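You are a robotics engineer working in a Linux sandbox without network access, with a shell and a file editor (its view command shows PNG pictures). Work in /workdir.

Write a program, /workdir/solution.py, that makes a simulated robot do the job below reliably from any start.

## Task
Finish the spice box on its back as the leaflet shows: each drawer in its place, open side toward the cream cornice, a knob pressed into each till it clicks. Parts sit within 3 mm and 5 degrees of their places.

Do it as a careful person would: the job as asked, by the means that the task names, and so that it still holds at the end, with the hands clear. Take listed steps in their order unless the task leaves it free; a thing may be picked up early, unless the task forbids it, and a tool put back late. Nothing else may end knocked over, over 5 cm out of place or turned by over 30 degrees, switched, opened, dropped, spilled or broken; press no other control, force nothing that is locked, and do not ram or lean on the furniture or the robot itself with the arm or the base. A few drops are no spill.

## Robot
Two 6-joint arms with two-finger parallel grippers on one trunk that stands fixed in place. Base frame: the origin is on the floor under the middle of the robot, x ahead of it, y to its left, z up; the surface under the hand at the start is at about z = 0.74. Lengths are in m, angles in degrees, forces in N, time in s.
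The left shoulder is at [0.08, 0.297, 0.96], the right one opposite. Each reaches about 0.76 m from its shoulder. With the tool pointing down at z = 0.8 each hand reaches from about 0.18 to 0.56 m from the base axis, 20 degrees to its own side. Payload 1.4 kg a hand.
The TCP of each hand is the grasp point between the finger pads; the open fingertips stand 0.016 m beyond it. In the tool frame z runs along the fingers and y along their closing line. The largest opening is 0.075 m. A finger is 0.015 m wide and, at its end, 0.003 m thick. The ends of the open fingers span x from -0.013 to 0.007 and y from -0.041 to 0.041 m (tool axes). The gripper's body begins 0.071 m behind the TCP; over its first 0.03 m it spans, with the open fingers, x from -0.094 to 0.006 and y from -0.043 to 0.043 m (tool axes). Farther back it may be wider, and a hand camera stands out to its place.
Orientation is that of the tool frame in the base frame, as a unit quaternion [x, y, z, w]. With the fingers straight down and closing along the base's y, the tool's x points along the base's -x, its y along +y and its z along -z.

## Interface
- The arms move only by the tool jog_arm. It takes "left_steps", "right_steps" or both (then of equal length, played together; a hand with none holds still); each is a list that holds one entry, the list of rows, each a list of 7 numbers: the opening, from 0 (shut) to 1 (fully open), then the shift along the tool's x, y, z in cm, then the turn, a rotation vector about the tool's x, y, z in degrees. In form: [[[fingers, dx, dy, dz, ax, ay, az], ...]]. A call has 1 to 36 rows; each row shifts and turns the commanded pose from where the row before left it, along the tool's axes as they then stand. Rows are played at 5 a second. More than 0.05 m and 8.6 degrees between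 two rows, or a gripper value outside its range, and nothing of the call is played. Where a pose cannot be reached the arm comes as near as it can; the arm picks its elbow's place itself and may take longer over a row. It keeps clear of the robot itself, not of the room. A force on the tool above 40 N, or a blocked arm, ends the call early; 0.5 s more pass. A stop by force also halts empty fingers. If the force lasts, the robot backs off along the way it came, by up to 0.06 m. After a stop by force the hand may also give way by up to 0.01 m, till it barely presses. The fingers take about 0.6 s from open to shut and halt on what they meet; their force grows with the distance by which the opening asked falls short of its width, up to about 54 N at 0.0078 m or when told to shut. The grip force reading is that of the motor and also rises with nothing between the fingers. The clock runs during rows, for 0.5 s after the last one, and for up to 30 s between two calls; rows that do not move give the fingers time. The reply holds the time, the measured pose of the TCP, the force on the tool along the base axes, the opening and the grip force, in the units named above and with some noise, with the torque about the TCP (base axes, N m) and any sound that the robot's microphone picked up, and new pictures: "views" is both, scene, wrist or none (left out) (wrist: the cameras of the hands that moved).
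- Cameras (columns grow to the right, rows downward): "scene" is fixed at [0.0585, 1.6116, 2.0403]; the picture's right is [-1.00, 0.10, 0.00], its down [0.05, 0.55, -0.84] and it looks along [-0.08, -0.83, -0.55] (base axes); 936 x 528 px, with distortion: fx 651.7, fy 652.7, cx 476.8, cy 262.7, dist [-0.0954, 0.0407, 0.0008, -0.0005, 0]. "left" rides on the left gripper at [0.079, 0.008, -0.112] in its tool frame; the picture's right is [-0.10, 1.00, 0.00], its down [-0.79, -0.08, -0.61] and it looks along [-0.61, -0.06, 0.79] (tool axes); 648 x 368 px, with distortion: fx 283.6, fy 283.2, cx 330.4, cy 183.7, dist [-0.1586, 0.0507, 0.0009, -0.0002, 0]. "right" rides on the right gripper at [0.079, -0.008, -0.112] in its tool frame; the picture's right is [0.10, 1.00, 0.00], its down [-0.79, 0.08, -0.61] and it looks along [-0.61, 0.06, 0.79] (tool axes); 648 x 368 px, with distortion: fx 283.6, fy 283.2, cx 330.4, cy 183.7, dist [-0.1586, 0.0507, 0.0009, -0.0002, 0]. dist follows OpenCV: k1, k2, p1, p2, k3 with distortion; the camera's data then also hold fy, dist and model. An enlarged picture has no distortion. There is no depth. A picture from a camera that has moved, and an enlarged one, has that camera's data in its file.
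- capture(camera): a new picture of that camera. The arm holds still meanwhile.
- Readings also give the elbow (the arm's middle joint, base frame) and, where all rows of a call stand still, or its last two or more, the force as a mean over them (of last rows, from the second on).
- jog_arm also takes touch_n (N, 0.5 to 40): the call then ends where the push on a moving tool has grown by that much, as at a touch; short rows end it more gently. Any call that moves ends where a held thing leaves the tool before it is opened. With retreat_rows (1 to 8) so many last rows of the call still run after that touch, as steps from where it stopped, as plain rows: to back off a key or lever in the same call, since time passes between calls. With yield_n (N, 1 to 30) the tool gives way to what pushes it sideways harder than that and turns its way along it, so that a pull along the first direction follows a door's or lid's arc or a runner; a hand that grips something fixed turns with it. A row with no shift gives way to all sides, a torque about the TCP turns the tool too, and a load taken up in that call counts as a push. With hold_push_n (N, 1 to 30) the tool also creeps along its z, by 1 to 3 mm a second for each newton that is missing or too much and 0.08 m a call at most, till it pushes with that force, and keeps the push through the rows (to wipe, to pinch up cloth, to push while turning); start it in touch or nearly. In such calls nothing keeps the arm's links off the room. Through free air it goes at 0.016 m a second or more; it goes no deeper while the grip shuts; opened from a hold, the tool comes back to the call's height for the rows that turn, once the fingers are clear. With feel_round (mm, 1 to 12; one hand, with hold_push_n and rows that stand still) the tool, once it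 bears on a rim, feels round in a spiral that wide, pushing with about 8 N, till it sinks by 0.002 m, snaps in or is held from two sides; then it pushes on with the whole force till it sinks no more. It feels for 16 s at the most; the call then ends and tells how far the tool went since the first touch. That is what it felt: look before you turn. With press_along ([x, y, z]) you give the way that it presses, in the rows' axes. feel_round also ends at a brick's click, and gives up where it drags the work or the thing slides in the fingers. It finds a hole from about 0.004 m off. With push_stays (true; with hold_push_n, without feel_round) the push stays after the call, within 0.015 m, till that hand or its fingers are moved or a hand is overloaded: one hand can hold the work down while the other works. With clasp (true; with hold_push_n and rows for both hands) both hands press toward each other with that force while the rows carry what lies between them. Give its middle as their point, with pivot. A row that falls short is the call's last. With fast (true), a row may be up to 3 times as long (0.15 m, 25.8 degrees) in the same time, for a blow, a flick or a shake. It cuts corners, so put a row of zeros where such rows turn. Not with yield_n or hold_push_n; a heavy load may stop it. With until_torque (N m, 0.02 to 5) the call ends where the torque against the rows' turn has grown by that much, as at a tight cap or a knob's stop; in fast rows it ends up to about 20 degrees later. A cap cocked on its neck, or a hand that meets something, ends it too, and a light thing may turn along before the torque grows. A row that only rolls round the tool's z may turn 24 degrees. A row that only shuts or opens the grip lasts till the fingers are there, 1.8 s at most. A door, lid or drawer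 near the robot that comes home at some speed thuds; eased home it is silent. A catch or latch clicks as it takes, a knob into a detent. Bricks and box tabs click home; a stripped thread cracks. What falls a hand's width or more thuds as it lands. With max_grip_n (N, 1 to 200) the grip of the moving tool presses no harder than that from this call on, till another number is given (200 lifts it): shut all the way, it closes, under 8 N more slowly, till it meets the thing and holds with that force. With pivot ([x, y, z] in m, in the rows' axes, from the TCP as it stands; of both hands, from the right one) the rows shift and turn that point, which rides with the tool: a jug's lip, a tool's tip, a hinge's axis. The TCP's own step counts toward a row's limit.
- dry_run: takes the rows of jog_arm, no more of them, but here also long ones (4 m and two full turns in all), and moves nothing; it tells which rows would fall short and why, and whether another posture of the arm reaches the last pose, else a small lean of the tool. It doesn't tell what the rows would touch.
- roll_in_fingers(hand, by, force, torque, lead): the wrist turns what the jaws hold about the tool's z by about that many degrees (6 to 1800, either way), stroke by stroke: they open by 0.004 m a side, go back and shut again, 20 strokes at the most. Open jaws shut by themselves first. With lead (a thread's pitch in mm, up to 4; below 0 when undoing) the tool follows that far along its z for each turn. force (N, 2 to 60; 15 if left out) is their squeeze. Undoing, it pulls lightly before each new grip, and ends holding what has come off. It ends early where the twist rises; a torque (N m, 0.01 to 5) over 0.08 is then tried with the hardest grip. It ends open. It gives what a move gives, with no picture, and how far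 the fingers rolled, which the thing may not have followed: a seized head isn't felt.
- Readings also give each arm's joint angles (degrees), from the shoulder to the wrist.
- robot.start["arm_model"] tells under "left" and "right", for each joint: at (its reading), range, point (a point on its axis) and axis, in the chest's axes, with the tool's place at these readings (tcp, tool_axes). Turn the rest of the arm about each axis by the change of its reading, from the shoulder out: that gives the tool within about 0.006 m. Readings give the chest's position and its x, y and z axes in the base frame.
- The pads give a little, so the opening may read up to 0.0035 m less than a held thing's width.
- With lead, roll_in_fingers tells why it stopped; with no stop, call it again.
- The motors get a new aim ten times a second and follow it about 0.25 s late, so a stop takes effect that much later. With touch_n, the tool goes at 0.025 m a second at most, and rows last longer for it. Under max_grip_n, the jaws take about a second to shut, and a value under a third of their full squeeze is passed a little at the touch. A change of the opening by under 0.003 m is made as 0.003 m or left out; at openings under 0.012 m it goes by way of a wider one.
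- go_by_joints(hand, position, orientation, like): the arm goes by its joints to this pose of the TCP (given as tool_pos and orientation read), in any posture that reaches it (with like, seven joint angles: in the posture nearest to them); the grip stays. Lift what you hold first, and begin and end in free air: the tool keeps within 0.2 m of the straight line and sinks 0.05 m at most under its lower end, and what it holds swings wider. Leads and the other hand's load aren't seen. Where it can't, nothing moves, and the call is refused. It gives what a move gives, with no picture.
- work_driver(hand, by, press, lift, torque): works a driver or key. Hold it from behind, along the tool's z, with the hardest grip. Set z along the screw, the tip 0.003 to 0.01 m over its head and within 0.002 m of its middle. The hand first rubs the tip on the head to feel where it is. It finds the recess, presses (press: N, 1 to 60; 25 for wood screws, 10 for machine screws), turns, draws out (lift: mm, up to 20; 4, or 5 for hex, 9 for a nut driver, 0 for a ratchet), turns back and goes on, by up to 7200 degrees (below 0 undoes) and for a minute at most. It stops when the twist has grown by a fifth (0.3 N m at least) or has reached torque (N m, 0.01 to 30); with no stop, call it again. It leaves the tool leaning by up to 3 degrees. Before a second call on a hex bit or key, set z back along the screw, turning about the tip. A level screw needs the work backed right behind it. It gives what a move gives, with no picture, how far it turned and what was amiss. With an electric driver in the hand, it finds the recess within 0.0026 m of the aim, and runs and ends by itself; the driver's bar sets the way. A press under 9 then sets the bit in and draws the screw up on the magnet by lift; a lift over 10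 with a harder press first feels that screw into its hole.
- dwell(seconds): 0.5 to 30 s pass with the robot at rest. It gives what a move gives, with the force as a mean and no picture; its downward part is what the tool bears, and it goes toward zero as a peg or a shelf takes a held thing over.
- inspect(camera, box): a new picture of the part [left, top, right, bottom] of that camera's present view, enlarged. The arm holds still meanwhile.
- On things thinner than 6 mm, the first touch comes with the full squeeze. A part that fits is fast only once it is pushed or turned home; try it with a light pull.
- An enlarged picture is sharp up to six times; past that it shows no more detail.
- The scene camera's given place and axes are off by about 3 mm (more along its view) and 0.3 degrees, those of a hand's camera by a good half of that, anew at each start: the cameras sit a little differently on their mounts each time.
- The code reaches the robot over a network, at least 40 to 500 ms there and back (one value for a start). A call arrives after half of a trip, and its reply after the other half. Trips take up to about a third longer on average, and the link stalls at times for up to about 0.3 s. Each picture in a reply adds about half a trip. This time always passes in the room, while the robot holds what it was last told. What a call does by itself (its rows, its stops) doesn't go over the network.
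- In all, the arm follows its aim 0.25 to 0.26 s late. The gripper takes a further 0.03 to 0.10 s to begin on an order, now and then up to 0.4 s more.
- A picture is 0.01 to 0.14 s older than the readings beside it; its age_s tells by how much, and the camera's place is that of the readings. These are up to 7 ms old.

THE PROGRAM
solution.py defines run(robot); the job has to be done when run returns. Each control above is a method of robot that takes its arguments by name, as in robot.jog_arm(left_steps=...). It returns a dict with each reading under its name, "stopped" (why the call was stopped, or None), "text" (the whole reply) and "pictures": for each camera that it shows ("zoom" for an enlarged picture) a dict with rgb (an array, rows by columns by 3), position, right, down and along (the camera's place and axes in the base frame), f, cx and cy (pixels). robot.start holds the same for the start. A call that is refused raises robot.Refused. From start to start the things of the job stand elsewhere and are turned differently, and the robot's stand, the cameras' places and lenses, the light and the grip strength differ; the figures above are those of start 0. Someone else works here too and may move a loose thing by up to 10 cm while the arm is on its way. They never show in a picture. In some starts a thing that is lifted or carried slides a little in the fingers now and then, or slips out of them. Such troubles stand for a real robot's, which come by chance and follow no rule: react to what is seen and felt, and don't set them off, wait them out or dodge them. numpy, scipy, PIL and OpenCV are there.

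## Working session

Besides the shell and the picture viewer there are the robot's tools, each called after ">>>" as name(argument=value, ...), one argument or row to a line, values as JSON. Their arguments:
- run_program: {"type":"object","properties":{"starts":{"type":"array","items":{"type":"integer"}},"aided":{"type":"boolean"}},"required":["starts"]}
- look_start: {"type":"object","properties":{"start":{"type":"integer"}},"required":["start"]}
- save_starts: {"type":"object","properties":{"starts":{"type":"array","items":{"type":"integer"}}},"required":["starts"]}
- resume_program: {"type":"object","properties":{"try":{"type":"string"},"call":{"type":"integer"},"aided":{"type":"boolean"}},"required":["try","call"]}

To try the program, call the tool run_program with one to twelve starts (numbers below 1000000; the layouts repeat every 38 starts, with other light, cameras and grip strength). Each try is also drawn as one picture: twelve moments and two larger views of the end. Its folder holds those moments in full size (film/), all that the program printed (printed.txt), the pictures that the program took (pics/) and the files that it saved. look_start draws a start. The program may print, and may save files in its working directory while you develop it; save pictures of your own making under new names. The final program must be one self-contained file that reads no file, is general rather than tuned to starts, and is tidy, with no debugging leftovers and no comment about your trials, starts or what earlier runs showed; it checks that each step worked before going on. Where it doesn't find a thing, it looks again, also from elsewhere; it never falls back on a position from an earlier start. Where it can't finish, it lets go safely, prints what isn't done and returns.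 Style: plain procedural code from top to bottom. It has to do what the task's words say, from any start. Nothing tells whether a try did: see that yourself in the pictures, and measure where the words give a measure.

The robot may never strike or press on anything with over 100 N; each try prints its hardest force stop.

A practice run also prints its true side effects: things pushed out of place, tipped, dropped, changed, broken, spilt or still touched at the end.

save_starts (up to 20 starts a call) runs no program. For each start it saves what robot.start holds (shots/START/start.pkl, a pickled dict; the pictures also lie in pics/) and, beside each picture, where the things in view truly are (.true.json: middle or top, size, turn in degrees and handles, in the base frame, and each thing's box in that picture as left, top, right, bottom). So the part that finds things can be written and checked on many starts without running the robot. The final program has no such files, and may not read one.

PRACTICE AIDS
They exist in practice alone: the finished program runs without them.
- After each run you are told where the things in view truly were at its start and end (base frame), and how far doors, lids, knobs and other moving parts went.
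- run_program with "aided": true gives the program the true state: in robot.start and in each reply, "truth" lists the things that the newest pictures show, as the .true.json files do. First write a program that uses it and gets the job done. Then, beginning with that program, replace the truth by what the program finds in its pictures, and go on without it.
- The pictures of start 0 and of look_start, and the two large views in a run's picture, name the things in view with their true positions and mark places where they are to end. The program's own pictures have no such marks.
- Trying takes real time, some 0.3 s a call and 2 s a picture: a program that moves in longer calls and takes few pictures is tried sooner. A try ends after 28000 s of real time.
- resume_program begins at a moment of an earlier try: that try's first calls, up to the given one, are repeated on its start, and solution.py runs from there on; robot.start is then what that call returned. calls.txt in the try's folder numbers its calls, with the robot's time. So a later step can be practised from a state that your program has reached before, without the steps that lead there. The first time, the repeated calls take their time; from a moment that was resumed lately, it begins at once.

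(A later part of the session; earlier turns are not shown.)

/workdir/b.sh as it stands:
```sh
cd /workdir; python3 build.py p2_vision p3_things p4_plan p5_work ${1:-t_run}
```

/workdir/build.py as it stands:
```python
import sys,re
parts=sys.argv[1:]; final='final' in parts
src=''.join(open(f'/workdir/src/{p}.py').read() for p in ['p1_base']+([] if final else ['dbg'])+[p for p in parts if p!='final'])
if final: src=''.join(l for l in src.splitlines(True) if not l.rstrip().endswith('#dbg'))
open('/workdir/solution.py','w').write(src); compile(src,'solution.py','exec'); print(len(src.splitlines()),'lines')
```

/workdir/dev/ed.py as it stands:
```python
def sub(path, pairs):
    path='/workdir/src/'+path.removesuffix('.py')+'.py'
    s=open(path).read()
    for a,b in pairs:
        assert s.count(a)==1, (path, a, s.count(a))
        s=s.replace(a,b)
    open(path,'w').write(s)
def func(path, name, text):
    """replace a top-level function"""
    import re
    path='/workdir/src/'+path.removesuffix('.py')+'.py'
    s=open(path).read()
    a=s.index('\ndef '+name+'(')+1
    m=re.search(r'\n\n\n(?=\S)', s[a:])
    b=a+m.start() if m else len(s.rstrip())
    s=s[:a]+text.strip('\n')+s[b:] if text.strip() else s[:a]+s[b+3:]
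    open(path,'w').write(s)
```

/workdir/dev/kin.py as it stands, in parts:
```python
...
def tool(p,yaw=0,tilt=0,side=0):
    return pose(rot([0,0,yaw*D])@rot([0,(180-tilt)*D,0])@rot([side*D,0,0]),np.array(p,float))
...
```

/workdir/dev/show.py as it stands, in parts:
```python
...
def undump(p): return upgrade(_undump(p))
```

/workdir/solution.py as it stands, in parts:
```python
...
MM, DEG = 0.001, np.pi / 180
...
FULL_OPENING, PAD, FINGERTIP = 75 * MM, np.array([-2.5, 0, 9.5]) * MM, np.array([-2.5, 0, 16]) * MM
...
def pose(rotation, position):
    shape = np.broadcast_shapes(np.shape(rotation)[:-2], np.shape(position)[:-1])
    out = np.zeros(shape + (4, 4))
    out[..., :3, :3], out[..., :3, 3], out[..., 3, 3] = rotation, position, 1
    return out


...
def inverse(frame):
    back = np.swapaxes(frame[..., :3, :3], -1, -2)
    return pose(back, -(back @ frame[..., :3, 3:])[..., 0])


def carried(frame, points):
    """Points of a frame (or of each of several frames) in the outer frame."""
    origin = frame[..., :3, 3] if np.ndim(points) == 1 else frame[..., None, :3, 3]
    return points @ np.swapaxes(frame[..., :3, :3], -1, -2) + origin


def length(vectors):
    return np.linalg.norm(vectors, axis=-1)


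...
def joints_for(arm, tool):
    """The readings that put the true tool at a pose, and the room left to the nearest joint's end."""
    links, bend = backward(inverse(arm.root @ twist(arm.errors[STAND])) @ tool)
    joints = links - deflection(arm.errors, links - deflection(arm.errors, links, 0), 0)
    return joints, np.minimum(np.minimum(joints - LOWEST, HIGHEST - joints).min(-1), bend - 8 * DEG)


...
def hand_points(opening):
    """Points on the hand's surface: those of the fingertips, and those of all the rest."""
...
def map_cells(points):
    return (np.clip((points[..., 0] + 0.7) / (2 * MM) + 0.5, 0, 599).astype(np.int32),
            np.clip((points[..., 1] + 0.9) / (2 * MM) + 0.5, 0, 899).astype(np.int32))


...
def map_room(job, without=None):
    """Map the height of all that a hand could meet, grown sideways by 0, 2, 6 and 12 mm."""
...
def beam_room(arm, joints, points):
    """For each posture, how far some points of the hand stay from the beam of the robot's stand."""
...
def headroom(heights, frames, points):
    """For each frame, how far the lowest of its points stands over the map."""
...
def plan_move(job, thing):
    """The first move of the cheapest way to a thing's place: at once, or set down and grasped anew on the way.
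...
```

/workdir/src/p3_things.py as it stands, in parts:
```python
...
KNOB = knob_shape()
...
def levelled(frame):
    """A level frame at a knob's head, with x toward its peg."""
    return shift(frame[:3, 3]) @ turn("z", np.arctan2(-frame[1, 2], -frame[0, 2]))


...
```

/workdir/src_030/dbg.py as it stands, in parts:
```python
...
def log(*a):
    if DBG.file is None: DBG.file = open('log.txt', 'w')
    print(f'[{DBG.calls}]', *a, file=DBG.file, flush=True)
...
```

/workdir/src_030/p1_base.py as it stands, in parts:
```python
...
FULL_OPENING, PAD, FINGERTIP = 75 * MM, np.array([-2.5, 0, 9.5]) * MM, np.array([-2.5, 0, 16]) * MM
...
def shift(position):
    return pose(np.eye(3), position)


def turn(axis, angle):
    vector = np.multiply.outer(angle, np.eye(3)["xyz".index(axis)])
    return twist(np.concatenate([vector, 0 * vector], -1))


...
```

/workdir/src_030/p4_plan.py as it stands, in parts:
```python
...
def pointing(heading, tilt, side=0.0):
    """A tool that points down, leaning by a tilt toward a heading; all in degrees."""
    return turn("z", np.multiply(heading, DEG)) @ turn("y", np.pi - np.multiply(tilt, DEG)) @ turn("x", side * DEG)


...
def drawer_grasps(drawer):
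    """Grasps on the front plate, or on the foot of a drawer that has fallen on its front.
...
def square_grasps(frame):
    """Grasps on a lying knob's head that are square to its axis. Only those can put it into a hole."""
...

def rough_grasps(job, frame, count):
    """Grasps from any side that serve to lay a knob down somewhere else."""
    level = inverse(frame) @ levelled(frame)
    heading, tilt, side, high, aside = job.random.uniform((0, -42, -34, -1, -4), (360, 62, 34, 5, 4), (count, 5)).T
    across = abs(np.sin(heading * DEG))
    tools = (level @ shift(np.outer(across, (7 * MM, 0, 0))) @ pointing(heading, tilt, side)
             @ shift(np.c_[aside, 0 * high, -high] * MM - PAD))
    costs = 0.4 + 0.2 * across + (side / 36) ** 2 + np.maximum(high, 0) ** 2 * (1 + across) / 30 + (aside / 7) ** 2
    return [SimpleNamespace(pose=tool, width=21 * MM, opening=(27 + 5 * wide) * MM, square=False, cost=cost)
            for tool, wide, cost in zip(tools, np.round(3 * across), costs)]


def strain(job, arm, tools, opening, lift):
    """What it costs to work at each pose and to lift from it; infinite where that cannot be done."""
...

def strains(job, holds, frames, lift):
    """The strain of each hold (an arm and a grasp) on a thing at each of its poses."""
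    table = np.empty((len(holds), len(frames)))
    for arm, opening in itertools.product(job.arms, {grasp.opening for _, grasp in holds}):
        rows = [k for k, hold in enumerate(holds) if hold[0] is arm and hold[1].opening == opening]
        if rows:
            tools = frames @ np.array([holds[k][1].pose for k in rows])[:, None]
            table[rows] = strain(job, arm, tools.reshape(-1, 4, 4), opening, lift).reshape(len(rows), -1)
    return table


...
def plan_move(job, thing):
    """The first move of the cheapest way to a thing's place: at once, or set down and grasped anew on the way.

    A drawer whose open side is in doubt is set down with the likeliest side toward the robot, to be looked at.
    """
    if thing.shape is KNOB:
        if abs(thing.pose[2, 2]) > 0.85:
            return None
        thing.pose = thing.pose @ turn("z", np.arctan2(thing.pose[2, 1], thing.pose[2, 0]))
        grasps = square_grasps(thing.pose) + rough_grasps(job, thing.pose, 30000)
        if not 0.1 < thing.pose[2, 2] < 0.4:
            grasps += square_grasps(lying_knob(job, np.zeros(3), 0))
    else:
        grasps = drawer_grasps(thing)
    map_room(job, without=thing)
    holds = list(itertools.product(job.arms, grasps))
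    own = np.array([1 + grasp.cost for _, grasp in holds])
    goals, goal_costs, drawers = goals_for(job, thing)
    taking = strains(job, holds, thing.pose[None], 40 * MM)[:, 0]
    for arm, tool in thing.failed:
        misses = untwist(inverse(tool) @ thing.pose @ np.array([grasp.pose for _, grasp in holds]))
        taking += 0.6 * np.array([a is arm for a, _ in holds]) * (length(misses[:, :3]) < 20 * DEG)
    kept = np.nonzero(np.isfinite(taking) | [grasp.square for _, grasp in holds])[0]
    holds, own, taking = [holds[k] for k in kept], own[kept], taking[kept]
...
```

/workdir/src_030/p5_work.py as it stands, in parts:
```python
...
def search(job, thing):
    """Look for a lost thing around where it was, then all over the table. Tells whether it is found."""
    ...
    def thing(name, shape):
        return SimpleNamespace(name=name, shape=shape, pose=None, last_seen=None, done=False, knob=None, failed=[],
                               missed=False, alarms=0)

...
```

View /workdir/runs/030_start76/film.png

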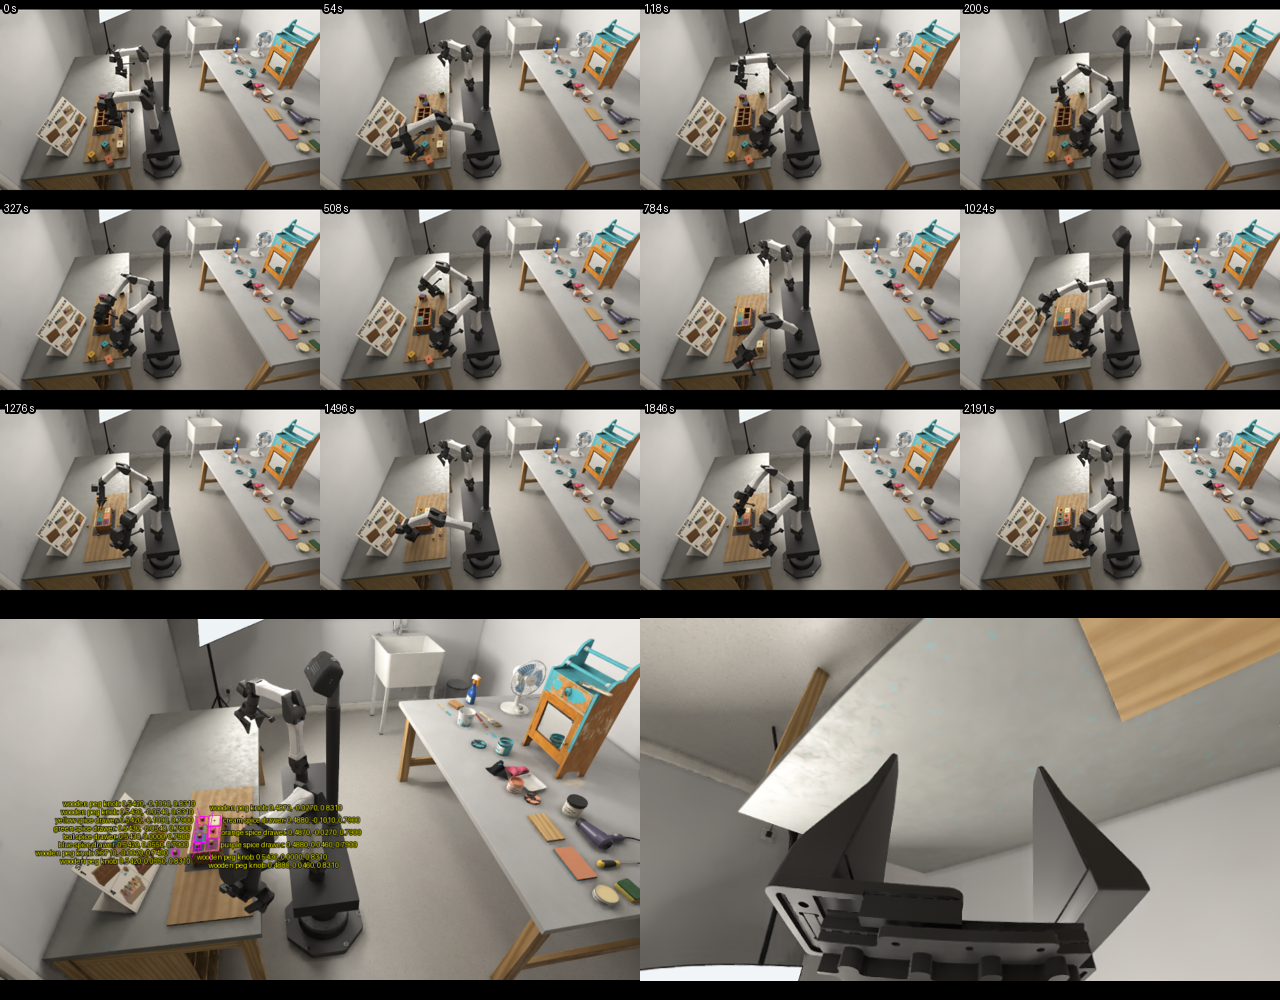

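```bash
cd /workdir; sed -n 242,266p runs/030_start76/log.txt | cut -c1-220; grep -n leaflet runs/030_start76/log.txt; ls runs/030_start76 runs/030_start76/s | head -40 | tr '\n' ' '; cat dev/vs.py; cat dev/trk.py; ls dev
```

```text
[399] RESULT cream True 1007.4
[399] DUMP d399
[399] MOVE knob right cost 6.11 to None [182.63  -5.35 -73.47] [-122.64 -278.54  -65.4 ] tilt 48.0 49.0 False 1007.4
[403]   see knob zoom 2.4 hits 82 share 0.94 [ 0.9  -1.78 -0.   -1.11  1.87  1.47] [180.92  -7.22 -74.15]
[403]    lean 76.0 75.0
[408]   settle 3 [-0.29  0.27  0.05  0.94 -0.21  1.84]
[413]   settle 4 [-0.06  0.03  0.06  0.54  0.19 -0.88]
[414]   take True 0.0 [ 0.2  -0.22 -0.03 -1.35 -0.39 -0.87]
[416] MOVE knob right cost 5.90 to None [180.71  -7.57 -73.82] [-122.66 -250.85  -65.4 ] tilt 47.0 47.0 False 1067.8
[418]   see knob zoom 2.7 hits 14 share 0.16 [-2.03 -1.46  0.01 -0.31  0.29  0.04] [180.43  -7.71 -74.11]
[418]   LOST knob
[420]   see knob zoom 5.0 hits 23 share 0.17 [ 45.22  15.54  18.42   4.87   8.6  -12.66] [170.8    4.96 -72.16]
[420]   LOST knob
[422]   anchor right hits 121 share 0.70 [-0.01 -0.18 -0.14 -0.55 -1.96  0.71]
[424]   anchor right hits 99 share 0.82 [-0.05  0.02 -0.06 -0.82 -0.51 -0.2 ]
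[426]   anchor right hits 166 share 0.70 [ 0.06  0.14 -0.18 -0.49 -0.54 -0.42]
[426]    spot [ 110. -206.  -66.] 0.126 0.91 64 [ 107.93 -206.55  -63.33] [-0.53  0.14  0.84]
[426]    spot [156.  32. -75.] 0.109 0.65 246 [156.88  34.94 -73.31] [0.01 0.96 0.28]
[426]    spot [ 28.5 -83.5  10. ] 0.100 0.44 49 [  41.04 -105.61   14.03] [-0.75 -0.51  0.42]
[426]    spot [-28.5  -2.   10. ] 0.100 0.34 43 [-21.46 -10.47  21.06] [ 0.31 -0.51  0.8 ]
[428]   see knob zoom 4.5 hits 110 share 0.88 [ 0.07 -1.34  0.01 -5.19  0.56  0.69] [157.47  37.06 -78.09]
[428]    lean 74.0 75.0
[428] RESULT knob False 1095.6
[428] DUMP d428
[428] MOVE knob right cost 2.30 to yellow [ 108.43 -206.89  -65.06] [ 27.5 -82.5  14.5] tilt 22.0 57.0 True 1095.6
41:[74]   leaflet 0.06946863318389317 [   0.      0.   -176.    226.09  120.    -85.  ]
runs/030_start76: calls.txt d152.pkl d188.pkl d229.pkl d281.pkl d310.pkl d343.pkl d399.pkl d428.pkl d581.pkl d624.pkl d686.pkl d729.pkl d790.pkl d834.pkl d836.pkl d838.pkl film film.png log.txt pics printed.txt ready.pkl s solution.py trails.pkl  runs/030_start76/s: 0006.pkl 0008.pkl 0010.pkl 0012.pkl 0014.pkl 0016.pkl 0018.pkl 0020.pkl 0022.pkl 0024.pkl 0026.pkl from show import *
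ims=[]
for a in sys.argv[1:]:
    r,n=a.split(':'); s=load_shot('../runs/'+r,int(n)); ims.append(label(s.rgb,a))
tile(ims,2 if len(ims)<7 else 3, scale=1 if len(ims)<7 else 0.75)
import sys,glob,pickle,numpy as np
run,name=sys.argv[1:3]; last=None
for f in sorted(glob.glob(f'../runs/{run}/s/*.pkl')):
    d=pickle.load(open(f,'rb')); T=d['truth']; T=T['things'] if isinstance(T,dict) and 'things' in T else T
    if isinstance(T,dict): T=[t for v in T.values() for t in (v['things'] if isinstance(v,dict) else v)]
    for t in T:
        if name in t['name']:
            c=np.array(t['centre'])
            if last is None or np.linalg.norm(c-last)>0.002: print(f[-8:-4],d['hand'],c,t.get('yaw'),t.get('tilt'))
            last=c; 
__pycache__
ba0.pkl
ba0.py
ba1.pkl
ba1.py
ba2.pkl
ba2.py
ba3.py
cov.py
dimk.py
dimk2.py
dims.py
e28a.py
e28b.py
e28c.py
e28d.py
e29.py
e29b.py
e30.py
ed.py
elb.py
err0.pkl
err0.py
err1.py
err2.py
err3.py
fin.py
fing0.py
fuzz.py
g0.py
grip0.py
hid.py
jumps.py
kin.py
kin0.py
lint.py
log.txt
ov.sh
pegs.py
pegs2.py
pegs3.py
plan.py
prs.py
prs2.py
rnd.py
sd0.py
sd1.py
sd2.py
sd3.py
sd4.py
sd5.py
sd6.py
show.py
skew.py
steps.py
steps2.py
t0.py
t1.py
t2.py
t3.py
t4.py
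t5.py
tb3.py
tb4.py
tbeam.py
tbeam2.py
tbody.py
tbody2.py
te.py
tfar.py
tflat.py
th.py
th2.py
th3.py
th4.py
th5.py
thole.py
thole2.py
thole3.py
thole4.py
tk1.py
tn2.py
tnone.py
tonbox.py
tplan.py
tr1.py
tr2.py
trk.py
trl.py
tside.py
ttr.py
v1.py
v2.py
v3.py
vis0.py
vs.py
wt0.py
wt1.py
wt2.py
```

```bash
cd /workdir; awk -F'[][]' '$2>=466 && $2<=500' runs/030_start80/log.txt | cut -c1-220; grep -l "" runs/0*_start0/log.txt runs/0*_start38/log.txt | xargs grep -H "MOVE knob.*\[1[5-9][0-9]\." | cut -c1-200
```

```text
[466]   anchor left hits 195 share 0.58 [ 0.02 -0.12 -0.11 -0.28  0.17  0.29]
[468]   settle 1 [-0.05 -0.04  0.11  0.68 -0.32 -1.1 ]
[470]    ! left None heard: snap
[470]   press 16 [-2.18  1.57 -5.12] [-1.9  2.9 16.7]
[474]   see knob zoom 2.7 hits 69 share 0.81 [ 0.58  0.27  0.   -0.83  0.56  1.38] [26.67 83.06 15.88]
[474]    lean 0.0 0.0
[474] RESULT knob True 1082.0
[474] DUMP d474
[474] MOVE knob right cost 3.37 to None [-104.45   25.22  -65.15] [-94.44 360.   -65.4 ] tilt 41.0 42.0 False 1082.0
[478]   see knob zoom 2.7 hits 72 share 0.89 [-0.25 -1.3  -0.   -0.64  0.97  1.13] [-105.92   24.63  -65.47]
[478]    lean 76.0 76.0
[480]   settle 0 [ 0.12  0.04  0.12 -1.58  0.57 -0.24]
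[481]    ! right stopped in row 7 (right hand): the force on the tool passed its limit at 40 N (the readings are from after the stop); the commanded pose is now the measured one stopped in row 7 (right hand): the force o
[482]   take False 32.300000000000004 [ 0.02  0.01 -0.13 -0.9   0.47 -2.16]
[484] MOVE knob right cost 3.44 to None [-105.95   24.47  -65.3 ] [-66.67 304.62 -65.4 ] tilt 20.0 20.0 False 1111.5
[486]   see knob zoom 3.5 hits 88 share 0.87 [-0.07  0.35  0.    1.7  -1.   -1.06] [-104.36   25.21  -63.9 ]
[486]    lean 75.0 75.0
[488]   settle 0 [-0.09  0.09  0.02 -0.06  0.91 -0.59]
[489]   settle 0 [-0.05  0.05  0.03 -0.62  0.5  -1.  ]
[490]   take True 19.2 [ 0.11 -0.13  0.06 -0.09 -1.25 -0.74]
[491]   tight route 0.030960219297558073 0.004039780702441931
[493]   settle 0 [ 0.14  0.04  0.22 -0.92  2.54 -0.65]
[494]   settle 1 [-0.04  0.14  0.17 -0.85  1.14 -1.27]
[499]   see knob zoom 1.8 hits 65 share 0.76 [ 2.17 -0.65 -0.01  0.32 -1.44 -2.06] [-65.23 304.38 -65.59]
[499]    lean 76.0 76.0
[499] MOVE knob left cost 1.01 to green [-65.25 304.29 -65.33] [ 27.5 -27.5  14.5] tilt 30.0 46.0 True 1147.9
runs/026_start0/log.txt:[394] MOVE knob right cost 4.81 to None [183.18  -3.85 -73.1 ] [ -66.67 -360.    -65.4 ] tilt 47.0 50.0 False 990.9grep: runs/0*_start38/log.txt: No such file or directory
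```

```bash
cd /workdir/dev; cat show.py | head -40; python3 vs.py 030_start76:0403 030_start76:0418 030_start76:0420 030_start76:0428 030_start80:0478 030_start80:0486; sed -n 404,416p ../runs/030_start76/calls.txt | cut -c1-200; sed -n 478,484p ../runs/030_start80/calls.txt | cut -c1-300;  grep "^\[481\]" ../runs/030_start80/log.txt
```

```text
import sys; sys.path.insert(0,'/workdir')
from solution import *
def tile(ims,cols,path='/workdir/v/a.png',scale=1):
    ims=[cv2.resize(i,None,fx=scale,fy=scale,interpolation=cv2.INTER_AREA) if scale!=1 else i for i in ims]
    h=max(i.shape[0] for i in ims); w=max(i.shape[1] for i in ims); G=np.zeros((-(-len(ims)//cols)*h,cols*w,3),np.uint8)
    for k,i in enumerate(ims): G[k//cols*h:k//cols*h+i.shape[0],k%cols*w:k%cols*w+i.shape[1]]=i
    cv2.imwrite(path,G[...,::-1])
def load_shot(run,n):
    d=pickle.load(open(f'{run}/s/{n:04d}.pkl','rb')); s=SimpleNamespace(**d); s.rgb=cv2.imdecode(s.rgb,-1); s.free=cv2.imdecode(s.free,-1)
    s.tone=cv2.GaussianBlur(np.sqrt(s.rgb.astype(np.float32)/255),(0,0),0.7*s.grain); s.id=n; return s
def label(im,t):
    im=im.copy(); cv2.putText(im,str(t),(4,14),0,0.5,(255,255,0),1); return im
def dots(im,uv,c=(0,255,255)):
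    for u in uv: cv2.circle(im,tuple(np.round(u).astype(int).tolist()),1,c,-1)
    return im
import glob,json
def truth(start):
    th={}
    for f in glob.glob(f'/workdir/shots/{start%38}/pics/*.true.json'):
        for t in json.load(open(f))['things']: th[(t['name'],tuple(t['centre']))]=t
    b=np.array([t for t in th.values() if t['name']=='spice box'][0]['centre'])-[0.013,0,-0.034]
    return [dict(t,centre=np.array(t['centre'])-b) for t in th.values()],b
def fresh(job):
    job.drawers=[SimpleNamespace(name=n,shape=NARROW if x>0 else WIDE,pose=None,done=False) for n,(x,y) in CELLS.items()]
    job.knobs=[SimpleNamespace(name='knob',shape=KNOB,pose=None,done=False) for _ in range(7)]
    job.leaflet=shift((0.16,0,TABLE))
    for a in job.arms: a.board_tint=board_tint([s for s in job.shots if s.arm is a])
def compare(job,st):
    th,b=truth(st)
    for d in job.drawers:
        t=[t for t in th if d.name in t['name']][0]
        if d.pose is None: print(d.name,'LOST'); continue
        e=(middle(d)-t['centre'])/MM; dy=(np.arctan2(d.pose[1,0],d.pose[0,0])/DEG-t['yaw']-90+180)%360-180
        print(f" {d.name}:{length(e):.1f} {dy:.0f}",d.votes,'' if side_known(d) else '?',f"t{t['tilt']}" if t['tilt'] else '',end='')
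    print()
    for k in job.knobs:
        if k.pose is None: print(' LOST',end=''); continue
        c=carried(k.pose,np.array([0,0,-.009])); t=min([t for t in th if 'knob' in t['name']],key=lambda t:length(t['centre']-c))
        print((c-t['centre'])/MM,f"{(np.arctan2(k.pose[1,2],k.pose[0,2])/DEG-t['yaw'])%360:.0f} {np.arccos(k.pose[2,2])/DEG:.0f};",end='')
    print()
404 1026.1 s jog_arm
405 1029.9 s jog_arm
406 1035.5 s jog_arm
407 1041.2 s jog_arm
408 1046.8 s jog_arm
409 1049.0 s jog_arm
410 1050.0 s jog_arm
411 1051.1 s jog_arm
412 1056.7 s jog_arm
413 1062.3 s jog_arm
414 1063.7 s jog_arm
415 1065.2 s jog_arm
416 1067.8 s jog_arm
478 1100.0 s inspect
479 1101.7 s jog_arm
480 1104.1 s jog_arm
481 1106.1 s jog_arm
482 1106.9 s go_by_joints
483 1108.3 s jog_arm
484 1111.5 s jog_arm
[481]    ! right stopped in row 7 (right hand): the force on the tool passed its limit at 40 N (the readings are from after the stop); the commanded pose is now the measured one stopped in row 7 (right hand): the force on the tool passed its limit at 40 N (the readings are from after the stop); the commanded pose is now the measured one
```

View /workdir/v/a.png

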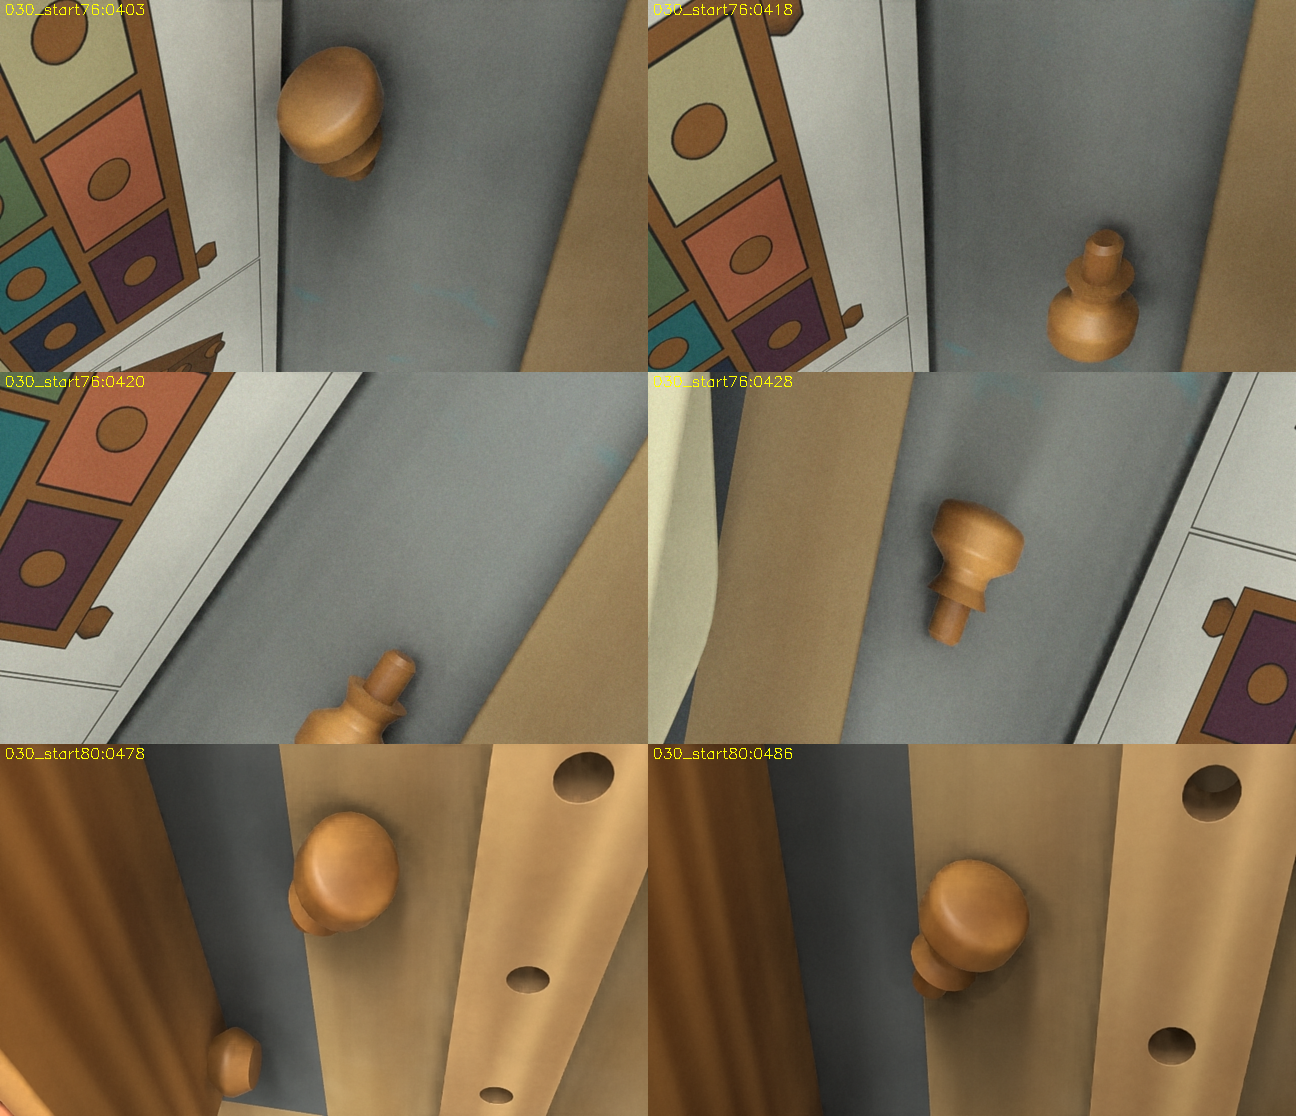

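```bash
cd /workdir/dev; cat > e31.py <<'E'
from show import *
import solution as S
S.log=lambda *a:None
def desc(job,k,m):
    arm,g=m.hold; tool=k.pose@g.pose; j,sl=joints_for(arm,tool)
    print(arm.name,'cost',round(m.cost,2),'gcost',round(g.cost,2),'open',g.opening/MM,'head in tool - PAD',(inverse(g.pose)[:3,3]-PAD)/MM,'axis in tool',inverse(g.pose)[:3,2],'\n joints',j/DEG,'tool z',tool[:3,2],'y',tool[:3,1])
    tips,rest=hand_points(g.opening); map_room(job,without=k)
    print(' room tips',[float(headroom(job.heights[m_],tool[None],tips)[0]/MM).__round__(1) for m_ in (0,2,6,12)],'rest',[float(headroom(job.heights[m_],tool[None],rest)[0]/MM).__round__(1) for m_ in (0,2,6,12)])
    p=carried(tool,rest); h=p[:,2]-job.heights[6][map_cells(p)]; print(' lowest rest',rest[h.argmin()]/MM,p[h.argmin()]/MM, 'beam',beam_room(arm,j[None],np.vstack([tips,rest])))
    map_room(job); return tool
if __name__=='__main__':
  for run,d,near in (('030_start76','d399',(182,-5)),('030_start80','d474',(-104,25)),('026_start0','d394',(183,-4))):
    try: job=undump(f'../runs/{run}/{d}.pkl')
    except Exception as e: print(e); continue
    k=min((k for k in job.knobs if k.pose is not None),key=lambda k:length(k.pose[:2,3]/MM-near)); k.failed=[]
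    print(run,k.pose[:3,3]/MM,k.pose[:3,2])
    for _ in range(3): desc(job,k,plan_move(job,k))
E
python3 e31.py
```

```text
030_start76 [182.63  -5.35 -73.47] [ 0.08 -0.96  0.27]
right cost 6.11 gcost 2.14 open 32.0 head in tool - PAD [ 4.39 -0.71  3.88] axis in tool [ 0.54 -0.57 -0.62] 
 joints [ 22.35  83.53  28.67  21.27  13.51 -43.26] tool z [ 0.55  0.51 -0.67] y [-0.83  0.42 -0.37]
 room tips [2.4, 2.4, 1.8, -10.1] rest [10.8, 10.8, 8.2, -10.2]
 lowest rest [  74.   19. -108.] [  93.09 -113.    -46.8 ] beam [0.1]
right cost 5.81 gcost 1.95 open 27.0 head in tool - PAD [ 3.5  -0.52  3.59] axis in tool [ 0.57 -0.55 -0.61] 
 joints [ 22.67  83.2   29.47  21.06  12.53 -45.83] tool z [ 0.55  0.49 -0.67] y [-0.83  0.38 -0.4 ]
 room tips [2.7, 2.7, 2.7, -3.2] rest [12.5, 11.7, 9.5, -8.5]
 lowest rest [  74.   19. -108.] [  95.21 -114.65  -45.47] beam [0.1]
right cost 4.88 gcost 1.88 open 27.0 head in tool - PAD [ 4.28 -0.46  2.69] axis in tool [ 0.55 -0.56 -0.62] 
 joints [ 22.47  80.13  37.34  13.98  13.43 -45.24] tool z [ 0.57  0.52 -0.64] y [-0.82  0.4  -0.41]
 room tips [2.6, 2.6, 2.6, -7.0] rest [6.7, 6.7, 3.7, -14.3]
 lowest rest [  74.   19. -108.] [  95.31 -114.53  -51.26] beam [0.1]
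030_start80 [-104.45   25.22  -65.15] [-0.49 -0.83  0.26]
right cost 3.37 gcost 0.8 open 32.0 head in tool - PAD [ 4.76  0.85 -1.9 ] axis in tool [ 0.51  0.22 -0.83] 
 joints [ 24.45  11.22 164.99 -25.27  24.4  -46.61] tool z [ 0.3   0.59 -0.75] y [-0.95  0.23 -0.2 ]
 room tips [0.8, 0.8, -6.1, -64.6] rest [14.5, 14.5, 12.1, -33.4]
 lowest rest [ 104.   19. -112.] [-163.72 -119.56  -42.51] beam [0.03]
right cost 3.44 gcost 0.91 open 32.0 head in tool - PAD [3.07 0.85 1.35] axis in tool [ 0.82  0.23 -0.52] 
 joints [ 42.92  12.89 149.48   3.34  -5.53 -37.06] tool z [ 0.31  0.16 -0.94] y [-0.94  0.18 -0.28]
 room tips [0.8, 0.8, -3.1, -61.3] rest [24.2, 24.2, 10.7, -15.3]
 lowest rest [-46. -38. -44.] [-78.89  54.75   6.7 ] beam [0.03]
right cost 3.54 gcost 1.01 open 32.0 head in tool - PAD [5.52 1.08 1.2 ] axis in tool [ 0.87  0.29 -0.4 ] 
 joints [ 47.52  18.23 142.08  12.76 -12.41 -35.55] tool z [ 0.3   0.01 -0.95] y [-0.95  0.12 -0.3 ]
 room tips [0.9, 0.9, -2.4, -61.2] rest [25.9, 25.9, 4.6, -16.1]
 lowest rest [-46. -38. -44.] [-78.36  68.98   0.63] beam [0.03]
026_start0 [183.18  -3.85 -73.1 ] [ 0.06 -0.95  0.3 ]
right cost 6.16 gcost 2.27 open 27.0 head in tool - PAD [ 4.25 -0.1   4.28] axis in tool [ 0.58 -0.4  -0.71] 
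 joints [ 21.48  85.33  24.65  25.64  18.47 -55.65] tool z [ 0.49  0.56 -0.67] y [-0.87  0.23 -0.44]
 room tips [3.7, 3.7, 3.7, -7.1] rest [15.4, 15.4, 13.4, 11.7]
 lowest rest [  9.5  28.  -27. ] [139.65 -26.39 -62.63] beam [0.1]
right cost 6.37 gcost 1.61 open 27.0 head in tool - PAD [ 4.22 -0.22  0.13] axis in tool [ 0.54 -0.53 -0.65] 
 joints [ 22.53  81.06  35.83  14.6   13.65 -47.4 ] tool z [ 0.57  0.52 -0.64] y [-0.82  0.37 -0.43]
 room tips [1.1, 1.1, -2.0, -13.8] rest [6.1, 6.1, 3.0, -14.9]
 lowest rest [  74.   19. -108.] [ 100.01 -113.71  -52.03] beam [0.1]
right cost 5.62 gcost 1.81 open 27.0 head in tool - PAD [ 0.87 -0.4   3.78] axis in tool [ 0.53 -0.53 -0.66] 
 joints [ 22.01  82.33  31.84  19.23  14.36 -45.95] tool z [ 0.54  0.52 -0.66] y [-0.84  0.38 -0.39]
 room tips [1.7, 1.7, -0.9, -12.6] rest [8.8, 8.8, 6.0, -12.2]
 lowest rest [  74.   19. -108.] [  96.93 -116.91  -48.97] beam [0.1]
```

```bash
cd /workdir/dev; cat > e32.py <<'E'
from e31 import *
job=undump('../runs/030_start76/d838.pkl')
k=[k for k in job.knobs if not k.done][0]; print(k.pose[:3,3]/MM,k.pose[:3,2],[a.root[:3,3] for a in job.arms])
map_room(job,without=k)
N=300000
for name,pt in (('pad',PAD),('tip',FINGERTIP)):
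  for op in (0,27*MM):
    for arm in job.arms:
        h,l,s=job.random.uniform((-1.5,0.3,0),(1.5,1.35,2*np.pi),(N,3)).T
        tools=shift(k.pose[:3,3]+(0,0,0.002))@turn('z',h)@turn('y',np.pi-l)@turn('z',s)@shift(-pt)
        j,sl=joints_for(arm,tools); c=strain(job,arm,tools,op,30*MM); ok=np.isfinite(c)
        tips,rest=hand_points(op); able=sl>2.5*DEG
        print(name,op,arm.name,'reach',able.sum(),'ok',ok.sum(),c.min(),(np.c_[h,l,s][c.argmin()]/DEG,j[c.argmin()]/DEG) if ok.any() else '', 'best room',np.minimum(headroom(job.heights[2],tools[able],rest),headroom(job.heights[0],tools[able],tips)).max(initial=-1)/MM)
E
time python3 e32.py
```

```text
[156.12  36.5  -73.8 ] [0.03 0.97 0.24] [array([-0.46,  0.33,  0.13]), array([-0.46, -0.27,  0.13])]
pad 0 left reach 52977 ok 29 2.118859186593963 (array([-57.97,  48.06,  23.  ]), array([-21.06,  85.38,  24.46,  29.31, -26.41,  48.84])) best room 5.3220391273498535
pad 0 right reach 47766 ok 0 inf  best room -0.4360899329185486
pad 0.027 left reach 53170 ok 1 5.06497082320287 (array([-55.36,  48.97,  13.14]), array([-20.89,  84.78,  26.04,  26.55, -25.12,  36.58])) best room 1.5147700905799866
pad 0.027 right reach 47335 ok 0 inf  best room -1.4228448271751404
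tip 0 left reach 55915 ok 55 2.121918325109938 (array([-62.86,  49.41,  22.65]), array([-19.73,  84.94,  24.73,  30.7 , -31.16,  53.18])) best room 8.722342550754547
tip 0 right reach 50368 ok 4 3.4462761861572226 (array([ 64.61,  51.55, 331.8 ]), array([ 22.36,  84.84,  26.83,  25.39,  30.42, -57.95])) best room 5.689785815775394
tip 0.027 left reach 56100 ok 28 2.9211039764316333 (array([-57.47,  49.21,  19.08]), array([-20.51,  80.6 ,  33.84,  23.58, -26.93,  44.43])) best room 3.4416913986206055
tip 0.027 right reach 50522 ok 7 4.588329711322727 (array([ 61.77,  50.99, 331.96]), array([ 22.94,  82.51,  31.51,  22.11,  27.8 , -55.16])) best room 2.202235162258148
real	0m21.551s
user	0m20.313s
sys	0m1.397s
```

```bash
cd /workdir/dev; cat > e33.py <<'E'
import glob,re
rows=[]
for f in sorted(glob.glob('../runs/02[6-9]*/log.txt')+glob.glob('../runs/03*/log.txt')):
    mv=None
    for l in open(f):
        if 'MOVE ' in l and 'BOX' not in l: mv=l
        m=re.search(r'take (\w+) ([\d.]+)',l)
        if m and mv and 'knob' in mv:
            w=float(m[2]); sq=mv.split()[-2]=='True'; ok=m[1]=='True' and 16<w<(24 if sq else 34)
            rows.append((sq,ok))
            if not ok: print(f[8:20],mv.strip()[:150],'|',m[1],round(w,1))
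for sq in (True,False): r=[o for s,o in rows if s==sq]; print('square',sq,len(r),sum(r))
E
python3 e33.py
```

```text
026_start0/l [591] MOVE knob left cost 1.93 to orange [-150.83  187.34  -65.4 ] [-27.5   0.   14.5] tilt 37.0 39.0 True 1516.3 | False 27.4
026_start7/l [671] MOVE knob right cost 3.05 to cream [-174.08  108.84  -65.18] [-27.5  -73.33  14.5 ] tilt 30.0 44.0 True 1928.4 | False 27.2
027_start42/ [520] MOVE knob right cost 1.88 to cream [-125.6  -218.61  -64.65] [-27.5  -73.33  14.5 ] tilt 21.0 54.0 True 1316.4 | False 26.1
027_start6/l [631] MOVE knob left cost 1.28 to blue [-43.4  151.19 -64.78] [27.5 82.5 14.5] tilt 32.0 46.0 True 1536.4 | False 34.1
027_start6/l [727] MOVE knob right cost 4.68 to None [-114.27  -59.83  -64.1 ] [ -67.46 -249.66  -65.4 ] tilt 35.0 33.0 False 1773.8 | False 26.9
027_start6/l [740] MOVE knob right cost 5.29 to None [-114.63  -59.78  -64.31] [ -39.68 -249.75  -65.4 ] tilt 29.0 29.0 False 1801.9 | False 26.7
027_start6/l [753] MOVE knob right cost 4.68 to None [-114.04  -58.95  -63.92] [ -39.51 -194.37  -65.4 ] tilt 12.0 12.0 False 1826.5 | False 27.2
027_start6/l [766] MOVE knob left cost 4.96 to None [-113.98  -59.16  -64.12] [101.16 359.03 -65.4 ] tilt 18.0 18.0 False 1853.2 | False 26.6
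027_start6/l [784] MOVE knob right cost 3.80 to None [-110.92  -61.88  -64.86] [ -39.51 -194.37  -65.4 ] tilt 8.0 8.0 False 1902.3 | False 26.9
027_start6/l [974] MOVE knob right cost 1.60 to purple [-124.42 -187.93  -65.54] [-27.5   73.33  14.5 ] tilt 30.0 46.0 True 2390.6 | False 26.5
028_start25/ [721] MOVE knob right cost 1.31 to purple [-184.88 -283.81  -65.2 ] [-27.5   73.33  14.5 ] tilt 30.0 45.0 True 1825.6 | False 33.9
028_start8/l [479] MOVE knob right cost 1.67 to teal [  97.74 -278.77  -64.29] [27.5 27.5 14.5] tilt 6.0 67.0 True 1185.4 | False 34.2
029_start44/ [565] MOVE knob right cost 4.76 to None [-114.23  -59.52  -64.23] [ -38.89 -249.23  -65.4 ] tilt 29.0 29.0 False 1289.2 | False 27.0
029_start44/ [578] MOVE knob right cost 4.82 to None [-114.79  -59.93  -64.17] [ -38.89 -193.85  -65.4 ] tilt 10.0 10.0 False 1318.3 | False 27.0
030_start45/ [656] MOVE knob left cost 3.14 to None [-174.88  109.22  -64.61] [-150.   360.   -65.4] tilt 2.0 2.0 False 1550.0 | False 41.3
030_start76/ [399] MOVE knob right cost 6.11 to None [182.63  -5.35 -73.47] [-122.64 -278.54  -65.4 ] tilt 48.0 49.0 False 1007.4 | True 0.0
030_start80/ [474] MOVE knob right cost 3.37 to None [-104.45   25.22  -65.15] [-94.44 360.   -65.4 ] tilt 41.0 42.0 False 1082.0 | False 32.3
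square True 331 324
square False 50 40
```

```bash
cd /workdir/dev; python3 - <<'E'
from ed import *
func('p4_plan','rough_grasps','''
def rough_grasps(job, frame):
    """Grasps from any side that serve to lay a knob down somewhere else: drawn by lot, then around the easiest."""
    level, limits = inverse(frame) @ levelled(frame), np.array([(-180, -42, -34, -1, -4), (540, 62, 34, 5, 4)])
    draws, grasps = job.random.uniform(*limits, (16000, 5)), []
    for spread in (1.5, 1, 0.7, 0.5, 0):
        heading, tilt, side, high, aside = draws.T
        across = abs(np.sin(heading * DEG))
        tools = (level @ shift(np.outer(across, (7 * MM, 0, 0))) @ pointing(heading, tilt, side)
                 @ shift(np.c_[aside, 0 * high, -high] * MM - PAD))
        costs = (0.4 + 0.2 * across + (side / 36) ** 2 + np.maximum(high, 0) ** 2 * (1 + across) / 30
                 + (aside / 7) ** 2 + np.maximum(high + abs(aside) - 5, 0) ** 2 / 6)
        openings, trouble = (27 + 5 * np.round(3 * across)) * MM, np.empty(len(draws))
        for opening in np.unique(openings):
            trouble[openings == opening] = np.minimum(*(hardship(job, arm, frame @ tools[openings == opening], opening)
                                                        for arm in job.arms))
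        order = np.argsort(costs + trouble)
        grasps += [SimpleNamespace(pose=tools[k], width=21 * MM, opening=openings[k], square=False, cost=costs[k])
                   for k in order[:20 if grasps else 1500]]
        steps = job.random.normal(0, spread * np.array([4, 3, 3, 0.7, 1]), (25, 60, 5))
        draws = np.clip(draws[order[:60]] + steps, *limits).reshape(-1, 5)
    return grasps
''')
sub('p4_plan',[('''def strains(job, holds''','''def hardship(job, arm, tools, opening):
    """The strain of taking something at each pose, or, beyond all strains, by how much that cannot be done."""
    cost, slack = strain(job, arm, tools, opening, 40 * MM), joints_for(arm, tools)[1]
    close = np.isinf(cost) & (slack > -5 * DEG)
    room = headroom(job.heights[2], tools[close], np.vstack(hand_points(opening)))
    cost[close] = 15 + np.maximum(3 - slack[close] / DEG, 0) + np.maximum(2 - room / MM, 0)
    return cost


def strains(job, holds'''),
('''    if thing.shape is KNOB:
        if abs(thing.pose[2, 2]) > 0.85:
            return None
        thing.pose = thing.pose @ turn("z", np.arctan2(thing.pose[2, 1], thing.pose[2, 0]))
        grasps = square_grasps(thing.pose) + rough_grasps(job, thing.pose, 30000)
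''','''    if thing.shape is KNOB and abs(thing.pose[2, 2]) > 0.85:
        return None
    map_room(job, without=thing)
    if thing.shape is KNOB:
        thing.pose = thing.pose @ turn("z", np.arctan2(thing.pose[2, 1], thing.pose[2, 0]))
        grasps = square_grasps(thing.pose) + rough_grasps(job, thing.pose)
'''),
('''        grasps = drawer_grasps(thing)
    map_room(job, without=thing)
''','''        grasps = drawer_grasps(thing)
''')])
E
cd ..; bash b.sh p6_run; cd dev; ls ../runs/029_start44/*.pkl ../runs/027_start6/*.pkl ../runs/030_start45/*.pkl ../runs/030_start40/*.pkl | xargs -n1 basename | tr '\n' ' '; cat > e34.py <<'E'
from e31 import *
import time
for run,d,near in (('030_start76','d399',(182,-5)),('030_start76','d838',(156,36)),('030_start80','d474',(-104,25)),('029_start44','d565',(-114,-59)),('030_start45','d656',(-175,109))):
    try: job=undump(f'../runs/{run}/{d}.pkl')
    except Exception as e: print(e); continue
    k=min((k for k in job.knobs if k.pose is not None),key=lambda k:length(k.pose[:2,3]/MM-near)); k.failed=[]
    print('==',run,k.pose[:3,3]/MM,k.pose[:3,2])
    for _ in range(2):
        t=time.time(); m=plan_move(job,k); print(round(time.time()-t,1),'s',end=' ')
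        desc(job,k,m) if m else print(None)
E
python3 e34.py | grep -v lowest
```

```text
2376 lines
d1021.pkl d1052.pkl d111.pkl d251.pkl d295.pkl d326.pkl d374.pkl d445.pkl d494.pkl d568.pkl d631.pkl d691.pkl d727.pkl d875.pkl d974.pkl ready.pkl trails.pkl d136.pkl d190.pkl d216.pkl d264.pkl d312.pkl d346.pkl d446.pkl d485.pkl d526.pkl d565.pkl d650.pkl d707.pkl d761.pkl d803.pkl ready.pkl trails.pkl d109.pkl d162.pkl d192.pkl d229.pkl d280.pkl d343.pkl d387.pkl d564.pkl d604.pkl d670.pkl d708.pkl d748.pkl d789.pkl d850.pkl ready.pkl trails.pkl d106.pkl d157.pkl d211.pkl d280.pkl d311.pkl d349.pkl d409.pkl d455.pkl d499.pkl d557.pkl d609.pkl d656.pkl d732.pkl d797.pkl ready.pkl trails.pkl == 030_start76 [182.63  -5.35 -73.47] [ 0.08 -0.96  0.27]
2.0 s right cost 4.37 gcost 1.71 open 27.0 head in tool - PAD [ 2.69 -0.36  2.5 ] axis in tool [ 0.55 -0.55 -0.63] 
 joints [ 22.21  79.01  40.63  10.94  14.2  -46.07] tool z [ 0.57  0.53 -0.63] y [-0.82  0.39 -0.42]
 room tips [1.3, 1.3, 1.3, -7.9] rest [3.4, 3.4, 3.4, -17.6]
2.3 s right cost 4.33 gcost 1.58 open 27.0 head in tool - PAD [ 3.3  -0.29  1.38] axis in tool [ 0.54 -0.54 -0.64] 
 joints [ 21.98  79.55  39.71  11.29  15.41 -46.59] tool z [ 0.56  0.54 -0.62] y [-0.83  0.37 -0.42]
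 room tips [1.1, 1.1, 1.1, -8.2] rest [2.2, 2.2, 2.2, -0.7]
== 030_start76 [156.12  36.5  -73.8 ] [0.03 0.97 0.24]
1.3 s left cost 8.24 gcost 1.34 open 27.0 head in tool - PAD [4.18 0.15 0.81] axis in tool [ 0.54  0.31 -0.79] 
 joints [-20.87  82.24  31.69  24.29 -28.61  52.83] tool z [ 0.38 -0.66 -0.65] y [0.92 0.21 0.34]
 room tips [0.1, -3.9, -3.9, -7.0] rest [1.5, 1.5, -22.9, -43.4]
1.2 s left cost 8.0 gcost 1.1 open 27.0 head in tool - PAD [3.99 0.4  1.22] axis in tool [ 0.48  0.43 -0.76] 
 joints [-20.97  82.27  31.5   23.1  -26.42  41.89] tool z [ 0.42 -0.64 -0.64] y [0.9  0.36 0.23]
 room tips [1.8, -2.2, -2.2, -5.6] rest [1.1, 1.1, -36.4, -45.7]
== 030_start80 [-104.45   25.22  -65.15] [-0.49 -0.83  0.26]
4.9 s right cost 3.21 gcost 0.64 open 32.0 head in tool - PAD [ 3.2   0.51 -1.1 ] axis in tool [ 0.54  0.16 -0.83] 
 joints [ 24.92  10.97 165.17 -25.7   22.48 -41.79] tool z [ 0.32  0.57 -0.76] y [-0.94  0.3  -0.17]
 room tips [0.8, 0.8, -6.0, -65.6] rest [15.1, 15.1, 12.9, -24.2]
4.9 s right cost 3.18 gcost 0.61 open 32.0 head in tool - PAD [ 2.69  0.42 -0.59] axis in tool [ 0.58  0.14 -0.8 ] 
 joints [ 26.57   9.96 163.67 -21.83  19.5  -39.83] tool z [ 0.32  0.53 -0.79] y [-0.93  0.32 -0.16]
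 room tips [0.8, 0.8, -5.5, -65.5] rest [16.7, 16.7, 14.2, -23.6]
== 029_start44 [-114.23  -59.52  -64.23] [0.32 0.92 0.24]
5.0 s right cost 4.33 gcost 0.42 open 27.0 head in tool - PAD [-0.11 -0.03 -0.47] axis in tool [-1.   -0.06 -0.01] 
 joints [ 19.11   3.3  156.31   9.43  10.96 -51.66] tool z [ 0.09  0.21 -0.97] y [-0.96  0.27 -0.03]
 room tips [0.2, -8.7, -8.7, -8.7] rest [2.4, 2.4, 2.1, -20.5]
5.2 s right cost 4.29 gcost 0.56 open 27.0 head in tool - PAD [-0.39 -0.13  1.64] axis in tool [-0.99 -0.15  0.02] 
 joints [ 21.    -1.61 161.58   4.12   9.12 -54.05] tool z [ 0.17  0.22 -0.96] y [-0.97  0.21 -0.13]
 room tips [0.2, -8.1, -8.1, -8.1] rest [29.7, 27.4, 20.7, 7.3]
== 030_start45 [-174.88  109.22  -64.61] [-0.25 -0.94  0.25]
4.4 s left cost 3.11 gcost 0.59 open 42.0 head in tool - PAD [-2.16  5.88 -0.7 ] axis in tool [-0.37  0.88 -0.28] 
 joints [-64.73  44.14  93.19  41.52   2.58 105.8 ] tool z [ 0.05  0.03 -1.  ] y [ 0.15 -0.99 -0.02]
 room tips [3.7, 2.4, -11.5, -17.3] rest [24.8, 24.8, 24.8, 23.9]
3.1 s left cost 3.1 gcost 0.59 open 42.0 head in tool - PAD [-2.15  5.86 -0.7 ] axis in tool [-0.37  0.88 -0.29] 
 joints [-65.01  44.13  93.34  41.25   3.22 105.29] tool z [ 0.06  0.03 -1.  ] y [ 0.16 -0.99 -0.02]
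 room tips [3.6, 2.5, -11.6, -17.4] rest [24.6, 24.6, 24.6, 23.5]
```

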